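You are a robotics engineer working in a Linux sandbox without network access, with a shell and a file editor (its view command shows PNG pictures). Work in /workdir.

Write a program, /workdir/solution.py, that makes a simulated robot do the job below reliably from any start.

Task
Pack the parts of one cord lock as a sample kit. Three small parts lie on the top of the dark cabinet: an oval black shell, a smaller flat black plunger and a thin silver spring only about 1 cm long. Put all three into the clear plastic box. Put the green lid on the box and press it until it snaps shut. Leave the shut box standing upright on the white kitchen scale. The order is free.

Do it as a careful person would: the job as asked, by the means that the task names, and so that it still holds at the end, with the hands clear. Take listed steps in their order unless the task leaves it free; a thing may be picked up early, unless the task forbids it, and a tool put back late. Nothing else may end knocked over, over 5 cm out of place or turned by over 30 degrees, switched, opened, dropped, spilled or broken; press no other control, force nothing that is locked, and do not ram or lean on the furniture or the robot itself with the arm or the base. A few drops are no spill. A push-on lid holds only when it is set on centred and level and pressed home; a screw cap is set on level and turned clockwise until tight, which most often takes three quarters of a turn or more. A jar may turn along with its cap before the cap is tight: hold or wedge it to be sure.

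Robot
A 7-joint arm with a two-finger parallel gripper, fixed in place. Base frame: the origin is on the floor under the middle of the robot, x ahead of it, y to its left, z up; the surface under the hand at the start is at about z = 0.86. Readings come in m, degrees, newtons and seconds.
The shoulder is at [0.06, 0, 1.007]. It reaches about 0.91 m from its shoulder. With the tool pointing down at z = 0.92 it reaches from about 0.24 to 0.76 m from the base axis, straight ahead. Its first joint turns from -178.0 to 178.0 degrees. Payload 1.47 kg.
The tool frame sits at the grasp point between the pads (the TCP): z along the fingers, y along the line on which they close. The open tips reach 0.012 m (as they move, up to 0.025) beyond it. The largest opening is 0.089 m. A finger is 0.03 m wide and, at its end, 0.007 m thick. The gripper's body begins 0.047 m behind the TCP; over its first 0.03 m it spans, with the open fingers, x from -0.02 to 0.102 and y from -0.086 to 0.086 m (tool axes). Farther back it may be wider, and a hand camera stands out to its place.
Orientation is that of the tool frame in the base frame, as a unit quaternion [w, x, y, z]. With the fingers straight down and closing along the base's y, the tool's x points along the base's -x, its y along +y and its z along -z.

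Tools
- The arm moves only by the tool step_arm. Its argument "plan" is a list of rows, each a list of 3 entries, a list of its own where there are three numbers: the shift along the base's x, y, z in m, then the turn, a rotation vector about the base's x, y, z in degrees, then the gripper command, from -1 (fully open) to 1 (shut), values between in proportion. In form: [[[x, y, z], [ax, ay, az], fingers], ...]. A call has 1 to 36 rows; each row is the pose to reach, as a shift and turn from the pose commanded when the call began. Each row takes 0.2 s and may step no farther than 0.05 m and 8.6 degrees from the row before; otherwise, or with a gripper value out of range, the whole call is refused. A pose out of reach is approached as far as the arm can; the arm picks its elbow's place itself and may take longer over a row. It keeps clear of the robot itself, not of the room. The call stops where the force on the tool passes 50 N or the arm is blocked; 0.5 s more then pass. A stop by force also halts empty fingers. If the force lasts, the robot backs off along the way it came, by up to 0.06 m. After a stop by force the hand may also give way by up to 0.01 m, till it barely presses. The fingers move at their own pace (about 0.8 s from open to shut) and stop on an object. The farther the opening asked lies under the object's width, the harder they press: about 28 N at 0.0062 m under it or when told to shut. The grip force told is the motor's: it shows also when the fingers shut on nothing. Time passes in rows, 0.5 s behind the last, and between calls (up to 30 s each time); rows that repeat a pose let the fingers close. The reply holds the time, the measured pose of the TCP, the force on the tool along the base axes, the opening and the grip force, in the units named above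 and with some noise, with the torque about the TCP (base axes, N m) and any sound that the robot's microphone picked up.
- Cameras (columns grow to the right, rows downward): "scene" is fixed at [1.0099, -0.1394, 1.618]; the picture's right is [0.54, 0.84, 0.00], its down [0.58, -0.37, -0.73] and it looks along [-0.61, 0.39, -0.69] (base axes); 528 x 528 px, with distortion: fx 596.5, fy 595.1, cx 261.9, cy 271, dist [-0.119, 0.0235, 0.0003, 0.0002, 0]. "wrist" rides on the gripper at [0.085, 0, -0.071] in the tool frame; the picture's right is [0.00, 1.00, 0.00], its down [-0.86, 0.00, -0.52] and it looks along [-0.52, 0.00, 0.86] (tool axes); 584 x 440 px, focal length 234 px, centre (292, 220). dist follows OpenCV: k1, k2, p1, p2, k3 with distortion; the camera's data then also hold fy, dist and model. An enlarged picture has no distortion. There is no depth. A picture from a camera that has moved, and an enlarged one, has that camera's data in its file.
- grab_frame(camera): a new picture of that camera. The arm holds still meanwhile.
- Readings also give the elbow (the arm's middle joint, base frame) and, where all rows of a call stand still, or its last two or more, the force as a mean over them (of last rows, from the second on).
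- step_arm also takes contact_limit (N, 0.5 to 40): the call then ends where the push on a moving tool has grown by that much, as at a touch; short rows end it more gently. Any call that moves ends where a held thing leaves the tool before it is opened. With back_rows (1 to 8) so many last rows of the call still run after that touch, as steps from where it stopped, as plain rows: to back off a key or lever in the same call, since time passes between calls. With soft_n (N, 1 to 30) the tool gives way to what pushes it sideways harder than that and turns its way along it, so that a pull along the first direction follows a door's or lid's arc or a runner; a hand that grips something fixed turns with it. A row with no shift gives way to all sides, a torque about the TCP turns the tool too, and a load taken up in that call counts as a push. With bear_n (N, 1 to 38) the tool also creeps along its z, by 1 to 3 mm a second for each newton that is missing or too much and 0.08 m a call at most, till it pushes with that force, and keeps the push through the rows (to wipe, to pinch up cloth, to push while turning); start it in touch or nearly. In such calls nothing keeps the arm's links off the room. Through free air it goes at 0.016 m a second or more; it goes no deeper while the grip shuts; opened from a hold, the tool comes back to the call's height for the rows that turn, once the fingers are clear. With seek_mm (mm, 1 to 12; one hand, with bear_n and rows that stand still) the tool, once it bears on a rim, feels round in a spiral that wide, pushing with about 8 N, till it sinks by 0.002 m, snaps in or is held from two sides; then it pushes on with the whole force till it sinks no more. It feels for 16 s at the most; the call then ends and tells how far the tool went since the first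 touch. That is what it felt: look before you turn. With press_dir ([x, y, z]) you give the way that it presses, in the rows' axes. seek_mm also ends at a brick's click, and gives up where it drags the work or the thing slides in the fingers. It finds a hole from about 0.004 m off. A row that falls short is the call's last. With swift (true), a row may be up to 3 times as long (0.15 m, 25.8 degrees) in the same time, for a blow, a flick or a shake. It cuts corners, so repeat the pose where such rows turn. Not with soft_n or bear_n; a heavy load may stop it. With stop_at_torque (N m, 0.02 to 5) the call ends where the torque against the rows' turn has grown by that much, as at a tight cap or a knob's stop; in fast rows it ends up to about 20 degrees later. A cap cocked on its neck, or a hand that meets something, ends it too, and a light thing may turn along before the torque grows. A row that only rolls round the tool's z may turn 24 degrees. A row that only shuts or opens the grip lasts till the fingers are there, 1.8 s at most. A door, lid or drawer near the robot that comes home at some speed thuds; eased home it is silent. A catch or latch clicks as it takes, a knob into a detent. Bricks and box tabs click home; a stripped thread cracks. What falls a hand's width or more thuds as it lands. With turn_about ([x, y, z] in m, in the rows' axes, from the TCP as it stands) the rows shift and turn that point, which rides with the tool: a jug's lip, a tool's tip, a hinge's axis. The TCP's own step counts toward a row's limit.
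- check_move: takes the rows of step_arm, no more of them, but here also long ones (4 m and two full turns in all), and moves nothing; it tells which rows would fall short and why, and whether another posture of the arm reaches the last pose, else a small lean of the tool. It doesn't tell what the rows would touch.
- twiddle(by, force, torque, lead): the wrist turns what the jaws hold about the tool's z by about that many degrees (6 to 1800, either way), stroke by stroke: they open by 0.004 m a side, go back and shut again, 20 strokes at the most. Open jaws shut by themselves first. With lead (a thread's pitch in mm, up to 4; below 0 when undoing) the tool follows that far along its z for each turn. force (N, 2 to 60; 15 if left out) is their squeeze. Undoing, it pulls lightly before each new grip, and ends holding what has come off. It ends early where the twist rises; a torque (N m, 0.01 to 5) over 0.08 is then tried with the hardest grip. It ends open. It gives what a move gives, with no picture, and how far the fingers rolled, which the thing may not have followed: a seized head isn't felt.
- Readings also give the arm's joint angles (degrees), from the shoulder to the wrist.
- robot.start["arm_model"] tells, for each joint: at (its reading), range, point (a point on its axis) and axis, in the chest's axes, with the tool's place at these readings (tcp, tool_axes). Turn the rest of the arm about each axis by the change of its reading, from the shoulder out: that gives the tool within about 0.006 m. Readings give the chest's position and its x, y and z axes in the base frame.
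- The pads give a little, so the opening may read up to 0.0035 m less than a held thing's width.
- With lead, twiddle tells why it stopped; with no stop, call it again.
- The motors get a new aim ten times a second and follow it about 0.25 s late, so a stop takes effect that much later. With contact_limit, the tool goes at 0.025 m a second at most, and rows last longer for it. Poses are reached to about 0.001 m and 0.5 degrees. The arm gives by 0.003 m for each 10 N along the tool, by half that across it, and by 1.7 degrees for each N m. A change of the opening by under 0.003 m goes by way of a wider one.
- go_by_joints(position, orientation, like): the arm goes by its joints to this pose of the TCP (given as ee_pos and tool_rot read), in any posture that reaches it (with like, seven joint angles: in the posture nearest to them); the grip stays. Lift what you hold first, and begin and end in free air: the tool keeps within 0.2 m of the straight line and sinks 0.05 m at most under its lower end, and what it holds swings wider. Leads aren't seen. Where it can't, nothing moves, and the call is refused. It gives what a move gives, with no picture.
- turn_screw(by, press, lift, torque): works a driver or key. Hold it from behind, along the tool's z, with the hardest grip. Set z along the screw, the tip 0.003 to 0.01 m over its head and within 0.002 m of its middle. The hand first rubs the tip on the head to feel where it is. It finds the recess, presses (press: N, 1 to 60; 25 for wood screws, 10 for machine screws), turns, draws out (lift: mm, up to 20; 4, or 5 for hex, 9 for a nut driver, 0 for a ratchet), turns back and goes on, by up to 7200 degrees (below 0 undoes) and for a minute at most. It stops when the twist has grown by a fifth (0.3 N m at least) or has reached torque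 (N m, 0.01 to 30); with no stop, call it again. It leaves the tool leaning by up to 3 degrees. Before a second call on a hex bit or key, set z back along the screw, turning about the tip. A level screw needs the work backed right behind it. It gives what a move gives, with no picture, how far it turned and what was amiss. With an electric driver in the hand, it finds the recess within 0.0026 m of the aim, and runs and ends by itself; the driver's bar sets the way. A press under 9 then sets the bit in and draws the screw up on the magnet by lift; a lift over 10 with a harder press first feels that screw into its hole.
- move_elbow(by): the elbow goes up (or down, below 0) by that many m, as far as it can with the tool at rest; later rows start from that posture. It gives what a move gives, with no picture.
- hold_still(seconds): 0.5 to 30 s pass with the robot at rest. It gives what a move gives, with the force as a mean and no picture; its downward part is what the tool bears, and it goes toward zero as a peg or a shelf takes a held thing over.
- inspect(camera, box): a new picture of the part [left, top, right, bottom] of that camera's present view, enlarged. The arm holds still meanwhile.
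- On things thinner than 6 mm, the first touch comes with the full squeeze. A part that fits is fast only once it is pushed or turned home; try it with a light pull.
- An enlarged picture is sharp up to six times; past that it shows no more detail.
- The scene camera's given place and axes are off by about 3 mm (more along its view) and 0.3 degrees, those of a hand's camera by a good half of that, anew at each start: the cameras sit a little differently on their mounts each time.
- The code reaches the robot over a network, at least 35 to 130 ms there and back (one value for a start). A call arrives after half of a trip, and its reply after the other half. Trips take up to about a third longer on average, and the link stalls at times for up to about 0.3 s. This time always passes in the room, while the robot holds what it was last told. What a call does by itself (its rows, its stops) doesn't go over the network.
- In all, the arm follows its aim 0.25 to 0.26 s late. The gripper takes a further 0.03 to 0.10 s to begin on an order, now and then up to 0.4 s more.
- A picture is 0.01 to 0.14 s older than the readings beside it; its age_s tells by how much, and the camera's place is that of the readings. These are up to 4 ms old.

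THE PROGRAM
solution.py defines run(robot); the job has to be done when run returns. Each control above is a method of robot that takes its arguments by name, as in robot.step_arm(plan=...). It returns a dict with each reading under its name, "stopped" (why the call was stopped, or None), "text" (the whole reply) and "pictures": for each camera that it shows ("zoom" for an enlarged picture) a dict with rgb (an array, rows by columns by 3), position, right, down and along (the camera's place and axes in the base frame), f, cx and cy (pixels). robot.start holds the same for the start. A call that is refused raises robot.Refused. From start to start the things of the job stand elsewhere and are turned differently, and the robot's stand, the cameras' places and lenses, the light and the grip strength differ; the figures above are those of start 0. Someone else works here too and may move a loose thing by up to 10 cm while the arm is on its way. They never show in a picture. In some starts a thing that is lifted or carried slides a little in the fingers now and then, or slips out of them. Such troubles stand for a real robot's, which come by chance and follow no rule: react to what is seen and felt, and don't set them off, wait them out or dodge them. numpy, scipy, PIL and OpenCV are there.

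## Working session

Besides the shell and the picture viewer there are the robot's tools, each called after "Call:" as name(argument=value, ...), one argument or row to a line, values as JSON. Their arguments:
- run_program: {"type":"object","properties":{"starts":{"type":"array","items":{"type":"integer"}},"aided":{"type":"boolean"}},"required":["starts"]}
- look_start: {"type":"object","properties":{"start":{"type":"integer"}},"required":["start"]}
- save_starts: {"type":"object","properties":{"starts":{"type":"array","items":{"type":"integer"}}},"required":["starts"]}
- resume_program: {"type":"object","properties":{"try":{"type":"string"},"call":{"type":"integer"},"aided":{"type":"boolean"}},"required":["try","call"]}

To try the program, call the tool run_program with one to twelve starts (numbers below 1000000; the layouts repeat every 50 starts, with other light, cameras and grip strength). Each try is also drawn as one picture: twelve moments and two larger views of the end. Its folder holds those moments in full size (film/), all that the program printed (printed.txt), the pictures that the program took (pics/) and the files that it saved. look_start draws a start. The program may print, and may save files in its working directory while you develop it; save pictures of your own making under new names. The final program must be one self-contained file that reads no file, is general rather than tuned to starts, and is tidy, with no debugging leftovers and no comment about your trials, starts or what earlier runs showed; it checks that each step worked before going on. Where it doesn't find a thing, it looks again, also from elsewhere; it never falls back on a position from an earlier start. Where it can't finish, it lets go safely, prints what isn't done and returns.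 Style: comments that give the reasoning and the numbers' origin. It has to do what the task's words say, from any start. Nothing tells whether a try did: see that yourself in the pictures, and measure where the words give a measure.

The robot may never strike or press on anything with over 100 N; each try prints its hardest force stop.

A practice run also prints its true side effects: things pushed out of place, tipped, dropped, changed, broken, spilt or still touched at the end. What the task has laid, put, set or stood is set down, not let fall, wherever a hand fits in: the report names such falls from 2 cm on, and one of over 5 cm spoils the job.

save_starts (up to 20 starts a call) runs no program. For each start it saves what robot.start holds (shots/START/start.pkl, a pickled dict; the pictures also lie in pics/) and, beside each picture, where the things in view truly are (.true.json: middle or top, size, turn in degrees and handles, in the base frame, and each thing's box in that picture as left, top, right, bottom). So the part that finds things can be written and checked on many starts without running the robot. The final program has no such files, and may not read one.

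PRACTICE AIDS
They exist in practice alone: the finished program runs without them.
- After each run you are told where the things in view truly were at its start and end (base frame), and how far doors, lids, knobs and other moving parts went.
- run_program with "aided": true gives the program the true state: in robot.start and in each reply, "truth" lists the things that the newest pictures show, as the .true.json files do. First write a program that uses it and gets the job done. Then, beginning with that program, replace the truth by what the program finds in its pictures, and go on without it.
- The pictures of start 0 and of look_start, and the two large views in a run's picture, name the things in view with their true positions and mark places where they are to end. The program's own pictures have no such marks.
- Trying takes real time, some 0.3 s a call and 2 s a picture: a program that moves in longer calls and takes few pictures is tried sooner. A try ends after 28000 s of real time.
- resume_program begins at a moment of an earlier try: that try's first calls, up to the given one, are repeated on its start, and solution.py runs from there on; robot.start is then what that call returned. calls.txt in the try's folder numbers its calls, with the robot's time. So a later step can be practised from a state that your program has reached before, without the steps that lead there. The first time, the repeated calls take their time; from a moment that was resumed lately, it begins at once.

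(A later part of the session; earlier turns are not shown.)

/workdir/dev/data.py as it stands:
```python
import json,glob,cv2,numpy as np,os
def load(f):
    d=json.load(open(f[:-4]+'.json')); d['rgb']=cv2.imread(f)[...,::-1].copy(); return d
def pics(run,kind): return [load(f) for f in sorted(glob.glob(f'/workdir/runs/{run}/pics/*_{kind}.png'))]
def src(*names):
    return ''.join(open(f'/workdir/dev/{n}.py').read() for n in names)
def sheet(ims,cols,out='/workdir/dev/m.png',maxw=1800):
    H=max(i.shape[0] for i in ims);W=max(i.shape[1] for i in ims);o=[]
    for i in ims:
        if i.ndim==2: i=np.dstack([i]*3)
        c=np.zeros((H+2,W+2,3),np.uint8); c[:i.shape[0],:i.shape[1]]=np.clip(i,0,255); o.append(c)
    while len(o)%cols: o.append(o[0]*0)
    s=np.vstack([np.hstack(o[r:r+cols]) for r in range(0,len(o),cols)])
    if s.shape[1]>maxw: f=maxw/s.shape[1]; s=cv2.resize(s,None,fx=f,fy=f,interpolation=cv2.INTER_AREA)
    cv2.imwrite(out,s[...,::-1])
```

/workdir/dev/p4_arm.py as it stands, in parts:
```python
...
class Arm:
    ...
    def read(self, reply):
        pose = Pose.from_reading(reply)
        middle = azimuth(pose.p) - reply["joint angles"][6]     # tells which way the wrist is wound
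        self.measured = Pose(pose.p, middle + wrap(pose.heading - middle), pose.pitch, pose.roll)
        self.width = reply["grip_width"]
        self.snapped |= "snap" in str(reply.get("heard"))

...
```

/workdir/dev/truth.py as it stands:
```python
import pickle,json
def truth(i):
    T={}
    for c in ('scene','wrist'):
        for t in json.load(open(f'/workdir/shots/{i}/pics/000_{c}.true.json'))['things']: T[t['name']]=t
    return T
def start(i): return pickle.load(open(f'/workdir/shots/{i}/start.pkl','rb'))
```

Call:
run_program(
  starts=[0,1,2,3,4,5,6,7],
  aided=true,
)

```text
start 0: the program ran to its end; ended at 594 s after 283 calls; force stops 0; side effects: none; picture: runs/027_start0/film.png
truly, at the start (base frame, m): cord lock shell middle [0.32, 0.202, 0.863], turned 152.0 degrees; spare lidded box middle [0.639, 0.226, 0.89], turned 142.0 degrees; cord lock plunger middle [0.424, 0.358, 0.862], turned 102.0 degrees; kitchen scale pan top [0.478, 0.523, 0.878], turned -45.0 degrees; lid middle [0.479, 0.086, 0.878], turned 45.0 degrees
truly, at the end (base frame, m): cord lock shell middle [0.32, 0.202, 0.863], turned 152.0 degrees; spare lidded box middle [0.466, 0.503, 0.908], turned -49.0 degrees; cord lock plunger middle [0.424, 0.358, 0.862], turned 102.0 degrees; kitchen scale pan top [0.478, 0.523, 0.878], turned -45.0 degrees; mug middle [0.827, -0.114, 0.907], turned 35.0 degrees; vacuum flask middle [0.926, 0.106, 0.986], turned 45.0 degrees; flask cup middle [0.926, 0.106, 1.092], turned 45.0 degrees; lid middle [0.479, 0.086, 0.878], turned 45.0 degrees
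truly, parts that move: kitchen scale tare button slides from 0 (shut) to 2 (open) mm: -0 at the start, -0 to -0 on the way, -0 at the end; middle cabinet drawer slides from 0 (shut) to 320 (open) mm: 0 at the start, 0 to 0 on the way, 0 at the end; left cabinet drawer slides from 0 (shut) to 320 (open) mm: 0 at the start, 0 to 0 on the way, 0 at the end; right cabinet drawer slides from 0 (shut) to 320 (open) mm: 0 at the start, 0 to 0 on the way, 0 at the end
Going on from a fresh look, since the arm stopped in row 15: the held thing left the tool.
Going on from a fresh look, since the box did not come down on the scale.
Going on from a fresh look, since the box did not come down on the scale.
Going on from a fresh look, since the box did not come down on the scale.
Going on from a fresh look, since the box did not come down on the scale.
Going on from a fresh look, since the box did not come down on the scale.
Going on from a fresh look, since the spring is out of reach.
Going on from a fresh look, since the spring is out of reach.
Going on from a fresh look, since the spring is out of reach.
Going on from a fresh look, since the spring is out of reach.
Going on from a fresh look, since the spring is out of reach.
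Going on from a fresh look, since the spring is out of reach.
Going on from a fresh look, since the spring is out of reach.
Going on from a fresh look, since the spring is out of reach.
Going on from a fresh look, since the spring is out of reach.
Going on from a fresh look, since the spring is out of reach.
Going on from a fresh look, since the spring is out of reach.
Going on from a fresh look, since the spring is out of reach.
Not done: the spring is not in the box; the shell is not in the box; the plunger is not in the box; the lid is not shut.

start 1: the program ran to its end; ended at 805 s after 396 calls; force stops 0; side effects: none; picture: runs/027_start1/film.png
truly, at the start (base frame, m): cord lock shell middle [0.538, 0.202, 0.863], turned 9.0 degrees; spare lidded box middle [0.664, 0.385, 0.89], turned 32.0 degrees; cord lock plunger middle [0.524, 0.283, 0.862], turned -142.0 degrees; kitchen scale pan top [0.387, 0.508, 0.878], turned 0.0 degrees; kitchen scale tare button middle [0.442, 0.404, 0.879], slid to -0.0 (shut 0.0, open 0.002); kitchen scale middle [0.387, 0.49, 0.869], turned 0.0 degrees
truly, at the end (base frame, m): cord lock shell middle [0.36, 0.494, 0.885], turned 85.0 degrees; spare lidded box middle [0.385, 0.488, 0.908], turned 2.0 degrees; cord lock plunger middle [0.408, 0.494, 0.884], turned -88.0 degrees; kitchen scale pan top [0.387, 0.508, 0.878], turned 0.0 degrees; lid middle [0.697, 0.2, 0.878], turned 90.0 degrees; kitchen scale tare button middle [0.442, 0.404, 0.879], slid to -0.0 (shut 0.0, open 0.002); left cabinet drawer middle [0.376, 0.283, 0.735], slid to 0.0 (shut 0.0, open 0.32); kitchen scale middle [0.387, 0.49, 0.869], turned 0.0 degrees
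truly, parts that move: kitchen scale tare button slides from 0 (shut) to 2 (open) mm: -0 at the start, -0 to -0 on the way, -0 at the end; left cabinet drawer slides from 0 (shut) to 320 (open) mm: 0 at the start, 0 to 0 on the way, 0 at the end; middle cabinet drawer slides from 0 (shut) to 320 (open) mm: 0 at the start, 0 to 0 on the way, 0 at the end; right cabinet drawer slides from 0 (shut) to 320 (open) mm: 0 at the start, 0 to 0 on the way, 0 at the end
Going on from a fresh look, since the arm stopped in row 23: the held thing left the tool.
Going on from a fresh look, since the fingers hold nothing.
Going on from a fresh look, since the fingers hold nothing.
Going on from a fresh look, since the fingers hold nothing.
Going on from a fresh look, since the fingers hold nothing.
Going on from a fresh look, since the fingers hold nothing.
Going on from a fresh look, since the fingers hold nothing.
Going on from a fresh look, since the fingers hold nothing.
Going on from a fresh look, since the fingers hold nothing.
Going on from a fresh look, since the fingers hold nothing.
Going on from a fresh look, since a part was not found.
Going on from a fresh look, since the fingers hold nothing.
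Going on from a fresh look, since the fingers hold nothing.
Going on from a fresh look, since the fingers hold nothing.
Going on from a fresh look, since the fingers hold nothing.
Going on from a fresh look, since the fingers hold nothing.
Going on from a fresh look, since the fingers hold nothing.
Not done: the spring is not in the box; the lid is not shut.

start 2: the program ran to its end; ended at 941 s after 456 calls; force stops 0; side effects: none; picture: runs/027_start2/film.png
truly, at the start (base frame, m): cord lock shell middle [0.509, -0.535, 0.863], turned -139.0 degrees; spare lidded box middle [0.505, -0.7, 0.89], turned 53.0 degrees; cord lock plunger middle [0.328, -0.303, 0.862], turned -61.0 degrees; kitchen scale pan top [0.608, -0.346, 0.878], turned -90.0 degrees
truly, at the end (base frame, m): spare lidded box middle [0.597, -0.35, 0.908], turned 90.0 degrees; lid middle [0.597, -0.35, 0.939], turned 90.0 degrees; kitchen scale middle [0.59, -0.346, 0.869], turned -90.0 degrees; kitchen scale tare button middle [0.504, -0.401, 0.879], slid to -0.0 (shut 0.0, open 0.002); left cabinet drawer middle [0.382, -0.326, 0.735], slid to 0.0 (shut 0.0, open 0.32)
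truly, parts that move: kitchen scale tare button slides from 0 (shut) to 2 (open) mm: -0 at the start, -0 to -0 on the way, -0 at the end; left cabinet drawer slides from 0 (shut) to 320 (open) mm: 0 at the start, 0 to 0 on the way, 0 at the end; middle cabinet drawer slides from 0 (shut) to 320 (open) mm: 0 at the start, 0 to 0 on the way, 0 at the end; right cabinet drawer slides from 0 (shut) to 320 (open) mm: 0 at the start, 0 to 0 on the way, 0 at the end
Going on from a fresh look, since the box did not come down on the scale.
Going on from a fresh look, since the fingers hold nothing.
Going on from a fresh look, since the fingers hold nothing.
Going on from a fresh look, since the fingers hold nothing.
Going on from a fresh look, since the fingers hold nothing.
Going on from a fresh look, since the fingers hold nothing.
Going on from a fresh look, since the fingers hold nothing.
Going on from a fresh look, since the fingers hold nothing.
Going on from a fresh look, since the arm stopped in row 5: the held thing left the tool.
Done: the three parts are in the shut box, which stands on the scale.

start 3: the program ran to its end; ended at 429 s after 243 calls; force stops 0; side effects: mug tipped; mug was pushed out of place; picture: runs/027_start3/film.png
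truly, at the start (base frame, m): cord lock shell middle [0.428, 0.394, 0.863], turned 27.0 degrees; spare lidded box middle [0.633, 0.252, 0.89], turned 107.0 degrees; cord lock plunger middle [0.54, 0.348, 0.862], turned -131.0 degrees; kitchen scale pan top [0.439, 0.562, 0.878], turned -45.0 degrees; lid middle [0.441, 0.125, 0.878], turned 45.0 degrees; mug middle [0.786, -0.053, 0.907], turned 45.0 degrees; middle cabinet drawer middle [0.497, 0.186, 0.735], slid to 0.0 (shut 0.0, open 0.32)
truly, at the end (base frame, m): cord lock shell middle [0.428, 0.394, 0.863], turned 27.0 degrees; spare lidded box middle [0.426, 0.543, 0.908], turned 135.0 degrees; cord lock plunger middle [0.54, 0.348, 0.862], turned -131.0 degrees; small spring middle [0.431, 0.544, 0.883], turned 46.0 degrees; kitchen scale pan top [0.439, 0.562, 0.878], turned -45.0 degrees; kitchen scale tare button middle [0.405, 0.45, 0.879], slid to -0.0 (shut 0.0, open 0.002); kitchen scale middle [0.427, 0.549, 0.869], turned -45.0 degrees; lid middle [0.441, 0.125, 0.878], turned 45.0 degrees
truly, parts that move: middle cabinet drawer slides from 0 (shut) to 320 (open) mm: 0 at the start, 0 to 0 on the way, 0 at the end; kitchen scale tare button slides from 0 (shut) to 2 (open) mm: -0 at the start, -0 to -0 on the way, -0 at the end; left cabinet drawer slides from 0 (shut) to 320 (open) mm: 0 at the start, 0 to 0 on the way, 0 at the end; right cabinet drawer slides from 0 (shut) to 320 (open) mm: 0 at the start, 0 to 0 on the way, 0 at the end
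Going on from a fresh look, since the box did not come down on the scale.
Going on from a fresh look, since the fingers did not come down beside the spring.
Going on from a fresh look, since the spring is out of reach.
Going on from a fresh look, since the spring is out of reach.
Going on from a fresh look, since the fingers hold nothing.
Going on from a fresh look, since the fingers hold nothing.
Going on from a fresh look, since the spring is out of reach.
Going on from a fresh look, since the fingers hold nothing.
Going on from a fresh look, since the fingers hold nothing.
Going on from a fresh look, since the spring is out of reach.
Going on from a fresh look, since the fingers hold nothing.
Going on from a fresh look, since the fingers hold nothing.
Going on from a fresh look, since the spring is out of reach.
Going on from a fresh look, since the fingers hold nothing.
Going on from a fresh look, since the fingers hold nothing.
Going on from a fresh look, since the spring is out of reach.
Going on from a fresh look, since the spring is out of reach.
Going on from a fresh look, since the fingers hold nothing.
Not done: the spring is not in the box; the shell is not in the box; the plunger is not in the box; the lid is not shut; the box is not on the scale.

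start 4: the program ran to its end; ended at 501 s after 211 calls; force stops 0; side effects: none; picture: runs/027_start4/film.png
truly, at the start (base frame, m): cord lock shell middle [0.765, 0.264, 0.863], turned 152.0 degrees; spare lidded box middle [0.573, 0.622, 0.89], turned 51.0 degrees; cord lock plunger middle [0.475, 0.275, 0.862], turned -81.0 degrees; kitchen scale pan top [0.371, 0.558, 0.878], turned 0.0 degrees; kitchen scale middle [0.371, 0.54, 0.869], turned 0.0 degrees; kitchen scale tare button middle [0.426, 0.454, 0.879], slid to -0.0 (shut 0.0, open 0.002)
truly, at the end (base frame, m): cord lock shell middle [0.765, 0.264, 0.863], turned 152.0 degrees; spare lidded box middle [0.366, 0.535, 0.908], turned -3.0 degrees; cord lock plunger middle [0.475, 0.275, 0.862], turned -81.0 degrees; kitchen scale pan top [0.371, 0.558, 0.878], turned 0.0 degrees; lid middle [0.681, 0.25, 0.878], turned 90.0 degrees; kitchen scale tare button middle [0.426, 0.454, 0.879], slid to -0.0 (shut 0.0, open 0.002); left cabinet drawer middle [0.376, 0.332, 0.735], slid to 0.0 (shut 0.0, open 0.32); middle cabinet drawer middle [0.67, 0.332, 0.735], slid to 0.0 (shut 0.0, open 0.32); kitchen scale middle [0.371, 0.54, 0.869], turned 0.0 degrees
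truly, parts that move: kitchen scale tare button slides from 0 (shut) to 2 (open) mm: -0 at the start, -0 to -0 on the way, -0 at the end; left cabinet drawer slides from 0 (shut) to 320 (open) mm: 0 at the start, 0 to 0 on the way, 0 at the end; middle cabinet drawer slides from 0 (shut) to 320 (open) mm: 0 at the start, 0 to 0 on the way, 0 at the end
Going on from a fresh look, since the fingers hold nothing.
Going on from a fresh look, since the fingers hold nothing.
Going on from a fresh look, since the fingers hold nothing.
Going on from a fresh look, since the fingers hold nothing.
Going on from a fresh look, since the fingers hold nothing.
Going on from a fresh look, since the fingers hold nothing.
Going on from a fresh look, since the fingers hold nothing.
Going on from a fresh look, since the fingers hold nothing.
Going on from a fresh look, since the fingers hold nothing.
Going on from a fresh look, since the fingers hold nothing.
Going on from a fresh look, since the fingers hold nothing.
Going on from a fresh look, since the fingers hold nothing.
Going on from a fresh look, since the fingers hold nothing.
Going on from a fresh look, since the fingers hold nothing.
Going on from a fresh look, since the fingers hold nothing.
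Going on from a fresh look, since the fingers hold nothing.
Going on from a fresh look, since the fingers hold nothing.
Going on from a fresh look, since the fingers hold nothing.
Not done: the spring is not in the box; the shell is not in the box; the plunger is not in the box; the lid is not shut.

start 5: the program ran to its end; ended at 655 s after 283 calls; force stops 0; side effects: none; picture: runs/027_start5/film.png
truly, at the start (base frame, m): cord lock shell middle [0.108, 0.481, 0.863], turned -97.0 degrees; spare lidded box middle [0.626, 0.412, 0.89], turned -61.0 degrees; cord lock plunger middle [0.261, 0.527, 0.862], turned -73.0 degrees; kitchen scale pan top [0.322, 0.679, 0.878], turned -45.0 degrees; lid middle [0.323, 0.242, 0.878], turned 45.0 degrees
truly, at the end (base frame, m): cord lock shell middle [0.108, 0.481, 0.863], turned -97.0 degrees; spare lidded box middle [0.313, 0.673, 0.908], turned -46.0 degrees; cord lock plunger middle [0.261, 0.527, 0.862], turned -73.0 degrees; kitchen scale pan top [0.322, 0.679, 0.878], turned -45.0 degrees; lid middle [0.323, 0.242, 0.878], turned 45.0 degrees; kitchen scale tare button middle [0.287, 0.567, 0.879], slid to -0.0 (shut 0.0, open 0.002); left cabinet drawer middle [0.148, 0.535, 0.735], slid to 0.0 (shut 0.0, open 0.32); middle cabinet drawer middle [0.355, 0.327, 0.735], slid to 0.0 (shut 0.0, open 0.32); kitchen scale middle [0.309, 0.667, 0.869], turned -45.0 degrees
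truly, parts that move: kitchen scale tare button slides from 0 (shut) to 2 (open) mm: -0 at the start, -0 to -0 on the way, -0 at the end; left cabinet drawer slides from 0 (shut) to 320 (open) mm: 0 at the start, 0 to 0 on the way, 0 at the end; middle cabinet drawer slides from 0 (shut) to 320 (open) mm: 0 at the start, 0 to 0 on the way, 0 at the end; right cabinet drawer slides from 0 (shut) to 320 (open) mm: 0 at the start, 0 to 0 on the way, 0 at the end
Going on from a fresh look, since the arm stopped in row 16: the held thing left the tool.
Going on from a fresh look, since the box did not come down on the scale.
Going on from a fresh look, since the box did not come down on the scale.
Going on from a fresh look, since the box did not come down on the scale.
Going on from a fresh look, since the box did not come down on the scale.
Going on from a fresh look, since the box did not come down on the scale.
Going on from a fresh look, since the box did not come down on the scale.
Going on from a fresh look, since the box did not come down on the scale.
Going on from a fresh look, since the arm stopped in row 11: the arm was blocked (hand on something outside).
Going on from a fresh look, since the box did not come down on the scale.
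Going on from a fresh look, since the fingers hold nothing.
Going on from a fresh look, since the fingers hold nothing.
Going on from a fresh look, since the fingers hold nothing.
Going on from a fresh look, since the fingers hold nothing.
Going on from a fresh look, since the fingers hold nothing.
Going on from a fresh look, since the fingers hold nothing.
Going on from a fresh look, since the fingers hold nothing.
Going on from a fresh look, since the fingers hold nothing.
Not done: the spring is not in the box; the shell is not in the box; the plunger is not in the box; the lid is not shut.

start 6: the program ran to its end; ended at 465 s after 219 calls; force stops 0; side effects: none; picture: runs/027_start6/film.png
truly, at the start (base frame, m): cord lock shell middle [0.367, 0.399, 0.863], turned -102.0 degrees; spare lidded box middle [0.541, 0.496, 0.89], turned 115.0 degrees; cord lock plunger middle [0.255, 0.394, 0.862], turned -83.0 degrees; kitchen scale pan top [0.277, 0.558, 0.878], turned 0.0 degrees; kitchen scale middle [0.277, 0.54, 0.869], turned 0.0 degrees; kitchen scale tare button middle [0.332, 0.454, 0.879], slid to -0.0 (shut 0.0, open 0.002)
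truly, at the end (base frame, m): cord lock shell middle [0.367, 0.399, 0.863], turned -102.0 degrees; spare lidded box middle [0.279, 0.562, 0.908], turned 0.0 degrees; cord lock plunger middle [0.255, 0.394, 0.862], turned -83.0 degrees; small spring middle [0.277, 0.566, 0.883], turned 90.0 degrees; kitchen scale pan top [0.277, 0.558, 0.878], turned 0.0 degrees; kitchen scale middle [0.277, 0.54, 0.869], turned 0.0 degrees; kitchen scale tare button middle [0.332, 0.454, 0.879], slid to -0.0 (shut 0.0, open 0.002)
truly, parts that move: kitchen scale tare button slides from 0 (shut) to 2 (open) mm: -0 at the start, -0 to -0 on the way, -0 at the end; left cabinet drawer slides from 0 (shut) to 320 (open) mm: 0 at the start, 0 to 0 on the way, 0 at the end; middle cabinet drawer slides from 0 (shut) to 320 (open) mm: 0 at the start, 0 to 0 on the way, 0 at the end
Going on from a fresh look, since the box did not come down on the scale.
Going on from a fresh look, since the box did not come down on the scale.
Going on from a fresh look, since the fingers hold nothing.
Going on from a fresh look, since the box did not come down on the scale.
Going on from a fresh look, since the fingers hold nothing.
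Going on from a fresh look, since the fingers hold nothing.
Going on from a fresh look, since the box did not come down on the scale.
Going on from a fresh look, since the box did not come down on the scale.
Going on from a fresh look, since the fingers hold nothing.
Going on from a fresh look, since the fingers hold nothing.
Going on from a fresh look, since the fingers hold nothing.
Going on from a fresh look, since the fingers hold nothing.
Going on from a fresh look, since the fingers hold nothing.
Going on from a fresh look, since the fingers hold nothing.
Going on from a fresh look, since the fingers hold nothing.
Going on from a fresh look, since the fingers hold nothing.
Going on from a fresh look, since the fingers hold nothing.
Going on from a fresh look, since the fingers hold nothing.
Not done: the spring is not in the box; the shell is not in the box; the plunger is not in the box; the lid is not shut; the box is not on the scale.

start 7: the program ran to its end; ended at 1902 s after 921 calls; force stops 3, the hardest at 60 N; side effects: mug tipped; pencil was pushed out of place; flask was pushed out of place; mug was pushed out of place; mug was dropped, not set down; picture: runs/027_start7/film.png
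truly, at the start (base frame, m): cord lock shell middle [0.346, 0.122, 0.863], turned -53.0 degrees; spare lidded box middle [0.695, -0.122, 0.89], turned 72.0 degrees; cord lock plunger middle [0.438, 0.073, 0.862], turned -126.0 degrees; kitchen scale pan top [0.658, 0.207, 0.878], turned -90.0 degrees; lid middle [0.35, -0.103, 0.878], turned 0.0 degrees; flask cup middle [0.68, -0.43, 1.092], turned 0.0 degrees; kitchen scale tare button middle [0.554, 0.152, 0.879], slid to -0.0 (shut 0.0, open 0.002); vacuum flask middle [0.68, -0.43, 0.986], turned 0.0 degrees; middle cabinet drawer middle [0.432, -0.07, 0.735], slid to 0.0 (shut 0.0, open 0.32); mug middle [0.468, -0.473, 0.907], turned 0.0 degrees
truly, at the end (base frame, m): cord lock shell middle [0.645, 0.235, 0.885], turned 1.0 degrees; spare lidded box middle [0.634, 0.21, 0.908], turned 87.0 degrees; cord lock plunger middle [0.636, 0.191, 0.884], turned 176.0 degrees; kitchen scale pan top [0.658, 0.207, 0.878], turned -90.0 degrees; vacuum flask middle [0.732, -0.45, 0.986], turned -4.0 degrees; flask cup middle [0.732, -0.45, 1.092], turned -4.0 degrees; right cabinet drawer middle [0.432, -0.364, 0.735], slid to 0.0 (shut 0.0, open 0.32)
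truly, parts that move: kitchen scale tare button slides from 0 (shut) to 2 (open) mm: -0 at the start, -0 to -0 on the way, -0 at the end; middle cabinet drawer slides from 0 (shut) to 320 (open) mm: 0 at the start, 0 to 0 on the way, 0 at the end; left cabinet drawer slides from 0 (shut) to 320 (open) mm: 0 at the start, 0 to 0 on the way, 0 at the end; right cabinet drawer slides from 0 (shut) to 320 (open) mm: 0 at the start, 0 to 0 on the way, 0 at the end
Going on from a fresh look, since the arm stopped in row 9: the force on the tool passed its limit at 59 N (the readings are from after the stop).
Going on from a fresh look, since the arm stopped in row 10: the force on the tool passed its limit at 50 N (the readings are from after the stop).
Going on from a fresh look, since the arm stopped in row 9: the arm was blocked (hand on something outside).
Going on from a fresh look, since the arm stopped in row 11: the force on the tool passed its limit at 60 N (the readings are from after the stop).
Going on from a fresh look, since the arm stopped in row 11: the arm was blocked (hand on something outside).
Going on from a fresh look, since the fingers hold nothing.
Going on from a fresh look, since the fingers hold nothing.
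Going on from a fresh look, since the arm stopped in row 8: the arm was blocked (hand on something outside).
Going on from a fresh look, since the arm stopped in row 11: the arm was blocked (hand on something outside).
Going on from a fresh look, since the lid did not go down over the box.
Going on from a fresh look, since the fingers did not come down beside the spring.
Going on from a fresh look, since the fingers hold nothing.
Going on from a fresh look, since the fingers did not come down beside the spring.
Going on from a fresh look, since the arm stopped in row 10: the arm was blocked (hand on something outside).
Going on from a fresh look, since the arm stopped in row 11: the arm was blocked (hand on something outside).
Going on from a fresh look, since the fingers hold nothing.
Not done: the spring is not in the box; the lid is not shut.
```

```bash
cd /workdir/runs; grep -v "match " 027_start0/log.txt | head -48 | cut -c1-210
```

```text
[  3   6.6] cabinet (0.5674,0.2599,0.8600) h315.0 915.7x520.0
[  5  11.1]   refine scale 0.76 (0.4635,0.5090,0.8847) h44.8 220.0x170.0  err along -1.7 across 0.4 yaw -0.2 tilt 0 z [0.86, 0.878]
[  7  14.4]   refine box 1.00 (0.6384,0.2272,0.9213) h142.2 162.0x90.0  err along 1.2 across -0.6 yaw 0.2 tilt 0 z [0.86, 0.921]
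[  7  14.4] MOVE_BOX 
[ 10  24.0]   grip 0.0000 -> 0.0071
[ 12  28.8]   STOP stopped in row 15: the held thing left the tool; the commanded pose is now the measured one
[ 12  28.8] MISHAP the arm stopped in row 15: the held thing left the tool
[ 12  28.8] LET_GO 
[ 13  30.3]   grip 0.0100 -> 0.0099
[ 16  34.5]   refine box 1.00 (0.5904,0.3127,0.9218) h28.5 162.0x90.0  err along -0.6 across 2.3 yaw -0.5 tilt 0 z [0.86, 0.921]
[ 18  36.3]   refine box 1.00 (0.5906,0.3124,0.9215) h28.6 162.0x90.0  err along -0.6 across 1.9 yaw -0.4 tilt 0 z [0.86, 0.921]
[ 18  36.3] MOVE_BOX 
[ 21  43.9]   grip 0.0000 -> 0.007
[ 24  53.6]   feel 0.9 xy err 1.3 at (0.4332,0.4773,0.9429) h134.3 p0.1 r6.3 w 0.007
[ 25  55.0]   grip 0.0300 -> 0.0301
[ 28  60.7]   refine box 0.77 (0.4669,0.5063,0.9243) h134.1 162.0x90.0  err along -2.5 across -1.6 yaw 0.1 tilt 0 z [0.878, 0.939]
[ 28  60.7] MOVE_BOX 
[ 31  69.8]   grip 0.0000 -> 0.007
[ 34  79.3]   feel -inf xy err 0.7 at (0.4320,0.4784,0.9305) h134.3 p-0.2 r6.1 w 0.007
[ 34  79.3] MISHAP the box did not come down on the scale
[ 34  79.3] LET_GO 
[ 36  85.0]   feel -1.0 xy err 0.8 at (0.4372,0.4765,0.9230) h133.7 p-0.3 r6.2 w 0.007
[ 37  86.4]   feel -0.7 xy err 0.9 at (0.4365,0.4759,0.9233) h133.7 p-0.2 r6.2 w 0.007
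[ 38  87.8]   grip 0.0170 -> 0.0169
[ 41  94.3]   refine box 0.78 (0.4674,0.5047,0.9252) h133.5 162.0x90.0  err along -3.3 across -1.6 yaw -0.5 tilt 0 z [0.878, 0.939]
[ 41  94.3] MOVE_BOX 
[ 44 103.0]   grip 0.0000 -> 0.0066
[ 47 112.5]   feel -inf xy err 0.3 at (0.4322,0.4775,0.9293) h134.4 p-0.0 r6.1 w 0.0066
[ 47 112.5] MISHAP the box did not come down on the scale
[ 47 112.5] LET_GO 
[ 49 118.0]   feel 0.3 xy err 0.6 at (0.4361,0.4757,0.9243) h132.9 p0.0 r6.1 w 0.0066
[ 50 119.2]   feel 0.4 xy err 0.8 at (0.4368,0.4747,0.9244) h132.9 p0.0 r6.1 w 0.0066
[ 51 120.5]   grip 0.0166 -> 0.0168
[ 54 126.9]   refine box 0.77 (0.4671,0.5044,0.9249) h132.7 162.0x90.0  err along -2.5 across -1.9 yaw -0.3 tilt 0 z [0.878, 0.939]
[ 54 126.9] MOVE_BOX 
[ 57 135.8]   grip 0.0000 -> 0.0067
[ 60 145.0]   feel -inf xy err 0.5 at (0.4316,0.4780,0.9308) h134.2 p-0.1 r6.0 w 0.0067
[ 60 145.0] MISHAP the box did not come down on the scale
[ 60 145.0] LET_GO 
[ 62 150.5]   feel 0.2 xy err 1.1 at (0.4365,0.4766,0.9242) h132.5 p-0.0 r6.3 w 0.0067
[ 63 151.9]   feel 0.2 xy err 1.1 at (0.4366,0.4765,0.9242) h132.4 p-0.1 r6.2 w 0.0067
[ 64 153.3]   grip 0.0167 -> 0.0169
[ 67 159.6]   refine box 0.78 (0.4681,0.5049,0.9246) h132.2 162.0x90.0  err along -3.5 across -2.3 yaw 0.2 tilt 0 z [0.878, 0.939]
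[ 67 159.6] MOVE_BOX 
[ 70 168.7]   grip 0.0000 -> 0.0065
[ 73 178.0]   feel -inf xy err 0.8 at (0.4314,0.4783,0.9293) h134.3 p0.1 r5.9 w 0.0065
[ 73 178.0] MISHAP the box did not come down on the scale
[ 73 178.0] LET_GO 
```

```bash
cd /workdir/runs; for s in 1 2 3 4 5 6 7; do echo == $s; grep  "TRUTH\|STOP\|HEARD" 027_start$s/log.txt | head -9 | cut -c1-170; done
```

```text
== 1
[ 27  64.4]   STOP stopped in row 23: the held thing left the tool; the commanded pose is now the measured one
== 2
[ 37  88.7]   TRUTH moved small spring [0.598, -0.349, 0.883] -> [0.597, -0.349, 0.899] 180.0 0
[ 38  90.5]   TRUTH moved small spring [0.597, -0.349, 0.899] -> [0.591, -0.359, 0.922] 180.0 0
[ 39  97.0]   TRUTH moved small spring [0.591, -0.359, 0.922] -> [0.591, -0.359, 0.89] 180.0 0
[ 40  98.6]   TRUTH moved small spring [0.591, -0.359, 0.89] -> [0.597, -0.349, 0.904] 180.0 0
[ 41 102.8]   TRUTH moved small spring [0.597, -0.349, 0.904] -> [0.598, -0.35, 0.883] 180.0 0
[360 751.6]   STOP stopped in row 5: the held thing left the tool; the commanded pose is now the measured one
[449 927.2]   HEARD snap
== 3
[ 35  84.7]   TRUTH moved small spring [0.43, 0.543, 0.883] -> [0.43, 0.542, 0.898] 46.0 2
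[ 36  86.4]   TRUTH moved small spring [0.43, 0.542, 0.898] -> [0.422, 0.544, 0.922] 46.0 2
[ 37  92.6]   TRUTH moved small spring [0.422, 0.544, 0.922] -> [0.422, 0.546, 0.891] 46.0 2
[ 38  94.1]   TRUTH moved small spring [0.422, 0.546, 0.891] -> [0.428, 0.545, 0.904] 46.0 2
[ 39  98.3]   TRUTH moved small spring [0.428, 0.545, 0.904] -> [0.43, 0.543, 0.884] 46.0 2
[125 238.8]   TRUTH moved mug [0.788, -0.054, 0.909] -> [0.831, -0.068, 0.907] 43.0 51
[128 243.6]   TRUTH moved mug [0.83, -0.068, 0.907] -> [0.851, -0.083, 0.89] 59.0 90
== 4
== 5
[ 12  30.2]   STOP stopped in row 16: the held thing left the tool; the commanded pose is now the measured one
[180 413.0]   TRUTH moved vacuum flask [0.785, 0.247, 0.986] -> [0.796, 0.236, 0.989] 45.0 7
[180 413.0]   TRUTH moved flask cup [0.785, 0.247, 1.092] -> [0.805, 0.227, 1.094] 45.0 7
[182 417.0]   TRUTH moved flask cup [0.805, 0.227, 1.094] -> [0.784, 0.247, 1.092] 47.0 0
[184 419.9]   TRUTH moved vacuum flask [0.796, 0.236, 0.989] -> [0.784, 0.247, 0.986] 47.0 0
[190 430.2]   STOP stopped in row 11: the arm was blocked (hand on something outside); the commanded pose is now the measured one
[198 447.7]   TRUTH moved small spring [0.316, 0.675, 0.883] -> [0.315, 0.675, 0.898] 45.0 0
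[199 449.5]   TRUTH moved small spring [0.315, 0.675, 0.898] -> [0.296, 0.667, 0.921] 45.0 0
[200 455.8]   TRUTH moved small spring [0.296, 0.667, 0.921] -> [0.296, 0.667, 0.888] 45.0 0
== 6
[ 37  87.1]   TRUTH moved small spring [0.276, 0.549, 0.883] -> [0.276, 0.549, 0.899] 90.0 0
[ 38  88.9]   TRUTH moved small spring [0.276, 0.549, 0.899] -> [0.273, 0.543, 0.921] 90.0 0
[ 39  95.0]   TRUTH moved small spring [0.273, 0.543, 0.921] -> [0.273, 0.543, 0.89] 90.0 0
[ 40  96.6]   TRUTH moved small spring [0.273, 0.543, 0.89] -> [0.277, 0.55, 0.903] 90.0 0
[ 41 100.2]   TRUTH moved small spring [0.277, 0.55, 0.903] -> [0.276, 0.549, 0.883] 90.0 0
[ 50 119.3]   TRUTH moved small spring [0.275, 0.553, 0.883] -> [0.273, 0.553, 0.897] 90.0 0
[ 51 121.0]   TRUTH moved small spring [0.273, 0.553, 0.897] -> [0.269, 0.544, 0.92] 90.0 0
[ 52 127.2]   TRUTH moved small spring [0.269, 0.544, 0.92] -> [0.271, 0.544, 0.889] 90.0 0
[ 53 128.8]   TRUTH moved small spring [0.271, 0.544, 0.889] -> [0.276, 0.553, 0.904] 90.0 0
== 7
[130 257.6]   TRUTH moved flask cup [0.68, -0.43, 1.092] -> [0.707, -0.43, 1.094] 0.0 7
[130 257.6]   TRUTH moved vacuum flask [0.68, -0.43, 0.986] -> [0.695, -0.43, 0.989] 0.0 7
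[132 261.4]   TRUTH moved flask cup [0.707, -0.43, 1.094] -> [0.68, -0.43, 1.092] 0.0 0
[132 261.4]   TRUTH moved vacuum flask [0.695, -0.43, 0.989] -> [0.68, -0.43, 0.986] 0.0 0
[168 340.8]   TRUTH moved vacuum flask [0.68, -0.43, 0.986] -> [0.701, -0.437, 0.987] 1.0 0
[168 340.8]   TRUTH moved flask cup [0.68, -0.43, 1.092] -> [0.701, -0.437, 1.092] 1.0 0
[168 340.8]   STOP stopped in row 9: the force on the tool passed its limit at 59 N (the readings are from after the stop); the commanded pose is now the measured one
[249 509.7]   TRUTH moved flask cup [0.701, -0.435, 1.092] -> [0.706, -0.473, 1.094] 4.0 9
[249 509.7]   TRUTH moved vacuum flask [0.701, -0.435, 0.986] -> [0.702, -0.456, 0.99] 4.0 9
```

```bash
cd /workdir/runs; for s in 0 1 2 3 4 5 6 7; do echo == $s; grep -B2 "PACK" 027_start$s/log.txt | grep -v "^--" | grep "parts\|PACK" | awk '/PACK/{print last; next}{last=$0}' | cut -c1-150 | uniq -s 12 | head -6; done; python - <<'E'
import sys; sys.path.insert(0,'/workdir/dev')
from truth import *
import collections,numpy as np
N=collections.Counter(); 
for i in range(40):
    T=truth(i); N.update(T.keys())
print(N)
E
```

```text
== 0
[119 265.7]   parts [spring (0.3534,0.1617,0.8630) h-177.1 13.0x3.7 err along 1.6 across -0.8 yaw -0.1 ] [shell (0.3174,0.2034,0.8630) h150.9 22.9x15.
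[215 437.9]   parts [spring (0.9238,-0.0329,0.8630) h-136.4 18.9x2.4 err along 39.2 across 705.9 yaw 2.6]
[221 451.8]   parts [spring (0.9235,-0.0332,0.8630) h-136.4 17.1x2.6 err along 39.6 across 705.9 yaw 2.6]
[227 465.8]   parts [spring (0.9237,-0.0331,0.8630) h-136.5 18.6x2.6 err along 37.2 across 706.1 yaw 2.5]
[233 479.8]   parts [spring (0.9240,-0.0332,0.8630) h-136.5 19.3x2.7 err along 37.1 across 706.4 yaw 2.5]
[239 493.9]   parts [spring (0.9231,-0.0331,0.8630) h-136.1 17.1x2.4 err along 43.4 across 705.4 yaw 2.9]
== 1
[ 21  44.6]   parts [spring (0.3121,0.1630,0.8630) h147.1 13.0x3.8 err along 1.0 across -1.8 yaw -0.9 ]
[ 97 180.6]   parts [shell (0.5381,0.2035,0.8630) h-169.4 23.1x16.3 err along -0.4 across -1.5 yaw 1.6 ]
[167 309.3]   parts [plunger (0.5235,0.2853,0.8630) h-141.0 17.0x12.4 err along -1.0 across -2.1 yaw 1.0 ]
[205 381.8]   parts [spring (0.4391,0.1157,0.8630) h-178.0 13.5x2.2 err along -32.8 across 379.7 yaw -1]
[214 403.6]   parts [spring (0.4387,0.1154,0.8630) h-177.9 11.5x2.6 err along -31.9 across 380.0 yaw -0]
[223 425.2]   parts [spring (0.4383,0.1154,0.8630) h-174.2 11.6x2.7 err along -6.8 across 381.2 yaw 2.8]
== 2
[ 23  52.3]   parts [spring (0.3444,-0.4406,0.8630) h-135.1 13.2x4.1 err along -0.6 across 2.9 yaw -0.1 ]
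[128 258.4]   parts [shell (0.5115,-0.5362,0.8630) h-138.0 22.9x16.3 err along -1.1 across 2.5 yaw 1.0 t]
[153 312.1]   parts [spring (0.2156,-0.3865,0.8630) h94.2 14.0x3.9 err along -7.5 across 383.0 yaw 4.2] [spring (0.2203,-0.3656,0.8630) h90.0 14.5x1.5
[162 334.6]   parts [spring (0.2158,-0.3895,0.8630) h94.5 13.6x3.7 err along -8.4 across 383.0 yaw 4.5]
[171 357.0]   parts [spring (0.2162,-0.3910,0.8630) h95.3 14.6x3.7 err along -4.4 across 382.9 yaw 5.3]
[180 379.5]   parts [spring (0.2164,-0.3912,0.8630) h93.2 11.0x2.7 err along -18.8 across 382.3 yaw 3.]
== 3
[ 21  48.7]   parts [spring (0.2194,0.3960,0.8630) h169.7 13.2x4.0 err along -1.6 across 0.7 yaw -0.3 ]
[124 235.1]   parts [spring (0.8685,-0.0918,0.8630) h-136.5 12.2x2.0 err along 119.8 across 762.4 yaw -2]
[136 260.6]   parts [spring (0.9245,-0.0353,0.8630) h-136.6 17.1x2.7 err along 39.2 across 760.0 yaw -2.]
[142 274.4]   parts [spring (0.9241,-0.0363,0.8630) h-136.4 17.1x2.7 err along 42.6 across 760.3 yaw -2.]
[163 305.9]   parts [spring (0.9245,-0.0357,0.8630) h-136.1 17.5x3.0 err along 46.1 across 759.9 yaw -2.]
[185 336.3]   parts [spring (0.9243,-0.0357,0.8630) h-136.0 17.1x2.7 err along 48.4 across 759.7 yaw -2.]
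== 4
[ 25  49.1]   parts [spring (0.2790,0.2328,0.8630) h113.8 13.6x4.3 err along -0.2 across 0.1 yaw -0.2 ]
[ 53 105.4]   parts [spring (0.4413,0.1631,0.8630) h-176.5 15.5x3.1 err along -55.3 across 380.0 yaw 6.]
[ 62 127.8]   parts [spring (0.4401,0.1631,0.8630) h-176.5 15.0x3.4 err along -53.7 across 380.0 yaw 6.]
[ 71 150.1]   parts [spring (0.4392,0.1631,0.8630) h-177.4 13.1x3.6 err along -59.0 across 378.9 yaw 5.]
[ 80 172.6]   parts [spring (0.4400,0.1631,0.8630) h-177.0 17.0x3.5 err along -57.4 across 379.4 yaw 6.]
[ 89 195.1]   parts [spring (0.4395,0.1630,0.8630) h-176.2 14.6x3.4 err along -51.4 across 380.2 yaw 6.]
== 5
[149 345.7]   parts [spring (0.0366,0.5524,0.8630) h-150.0 13.2x3.8 err along -1.2 across -0.9 yaw -1.0]
[215 485.9]   parts [spring (0.0738,0.3721,0.8630) h135.3 16.8x1.9 err along -40.9 across 385.6 yaw 0.]
[224 507.8]   parts [spring (0.0745,0.3712,0.8630) h138.1 17.5x2.5 err along -23.4 across 387.4 yaw 3.]
[233 529.6]   parts [spring (0.0747,0.3710,0.8630) h135.4 16.8x2.3 err along -41.7 across 385.9 yaw 0.]
[242 551.2]   parts [spring (0.0747,0.3709,0.8630) h136.0 17.1x2.3 err along -37.7 across 386.4 yaw 1.] [spring (0.0596,0.3917,0.8630) h136.0 12.9x1.7
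[251 573.6]   parts [spring (0.0600,0.3913,0.8630) h135.5 12.9x1.7 err along -16.1 across 381.8 yaw 0.]
== 6
[ 23  48.9]   parts [spring (0.4653,0.2994,0.8630) h-164.0 13.3x3.8 err along -1.0 across -2.2 yaw 0.0 ]
[ 75 165.5]   parts [spring (0.4420,0.1658,0.8630) h-174.9 16.1x3.7 err along -130.9 across 400.4 yaw 5]
[ 97 220.3]   parts [spring (0.4410,0.1656,0.8630) h-177.2 13.0x3.5 err along -145.8 across 398.9 yaw 2]
[106 242.4]   parts [shell (0.4170,0.1659,0.8630) h-170.6 24.5x11.8 err along -11.3 across 238.2 yaw 21] [spring (0.4412,0.1659,0.8630) h-175.9 13.5x3
[141 329.7]   parts [spring (0.4412,0.1660,0.8630) h-177.0 13.0x2.8 err along -143.2 across 408.0 yaw 3]
[158 361.9]   parts [spring (0.4384,0.1661,0.8630) h-174.2 9.1x3.1 err along -119.9 across 414.2 yaw 5]
== 7
[ 33  75.7]   parts [spring (0.4958,0.3074,0.8630) h-154.8 13.3x3.9 err along -2.2 across -0.5 yaw 0.2 ]
[135 266.3]   parts [shell (0.3480,0.1233,0.8630) h124.9 23.3x16.2 err along -0.1 across -2.4 yaw -2.1]
[252 514.9]   parts [plunger (0.4397,0.0751,0.8630) h-137.9 17.4x13.3 err along -2.6 across -0.5 yaw -11.]
[464 950.9]   parts [spring (0.5862,-0.5286,0.8630) h178.4 18.5x2.6 err along 35.2 across 743.8 yaw 0.4]
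[473 976.1]   parts [spring (0.5832,-0.5284,0.8630) h177.2 10.0x2.2 err along 22.6 across 744.4 yaw -0.]
[674 1403.2]   parts [spring (0.5012,-0.5291,0.8630) h179.7 20.0x2.6 err along 136.4 across 744.0 yaw 1.]
Counter({'cord lock shell': 40, 'spare lidded box': 40, 'kitchen scale pan': 40, 'cord lock plunger': 38, 'kitchen scale tare button': 24, 'lid': 22, 'kitchen scale': 18, 'mug': 4, 'flask cup': 3, 'middle cabinet drawer': 2, 'vacuum flask': 2, 'left cabinet drawer': 2, 'right cabinet drawer': 1})
```

```bash
cd /workdir; cat >> dev/data.py <<'E'
def logpics(run):
    """picture files in the order of the calls that took them, with the wrapper's call number"""
    calls=[l.split() for l in open(f'/workdir/runs/{run}/calls.txt')]
    ns=[int(c[0]) for c in calls if c[-1] in('inspect','grab_frame')]
    fs=[f for f in sorted(glob.glob(f'/workdir/runs/{run}/pics/*.png'),key=lambda f:int(os.path.basename(f).split('_')[0])) if not os.path.basename(f).startswith('000')]
    return dict(zip(ns,fs))
E
python - <<'E'
import sys,re; sys.path.insert(0,'dev')
from data import *
ims=[]
for s in (0,2,3,4,5,6,7):
    run=f'027_start{s}'; L=logpics(run); log=open(f'runs/{run}/log.txt').read().split('\n')
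    cs=[int(l[1:4]) for l in log if 'contents' in l]
    print(s,len(L),cs[:4])
    ims.append(cv2.imread(L[cs[1]])[...,::-1])
L=logpics('027_start4'); ims.append(cv2.imread(L[53])[...,::-1])
for s in (0,2,3,5):
    L=logpics(f'027_start{s}'); ims.append(cv2.imread(L[min(L)])[...,::-1])
sheet(ims,4)
E
```

```text
0 90 [115, 129, 219, 225]
2 176 [17, 46, 139, 160]
3 73 [17, 44, 130, 140]
4 52 [21, 35, 60, 69]
5 64 [139, 159, 207, 222]
6 40 [17, 59, 95, 104]
7 404 [17, 43, 145, 172]
```

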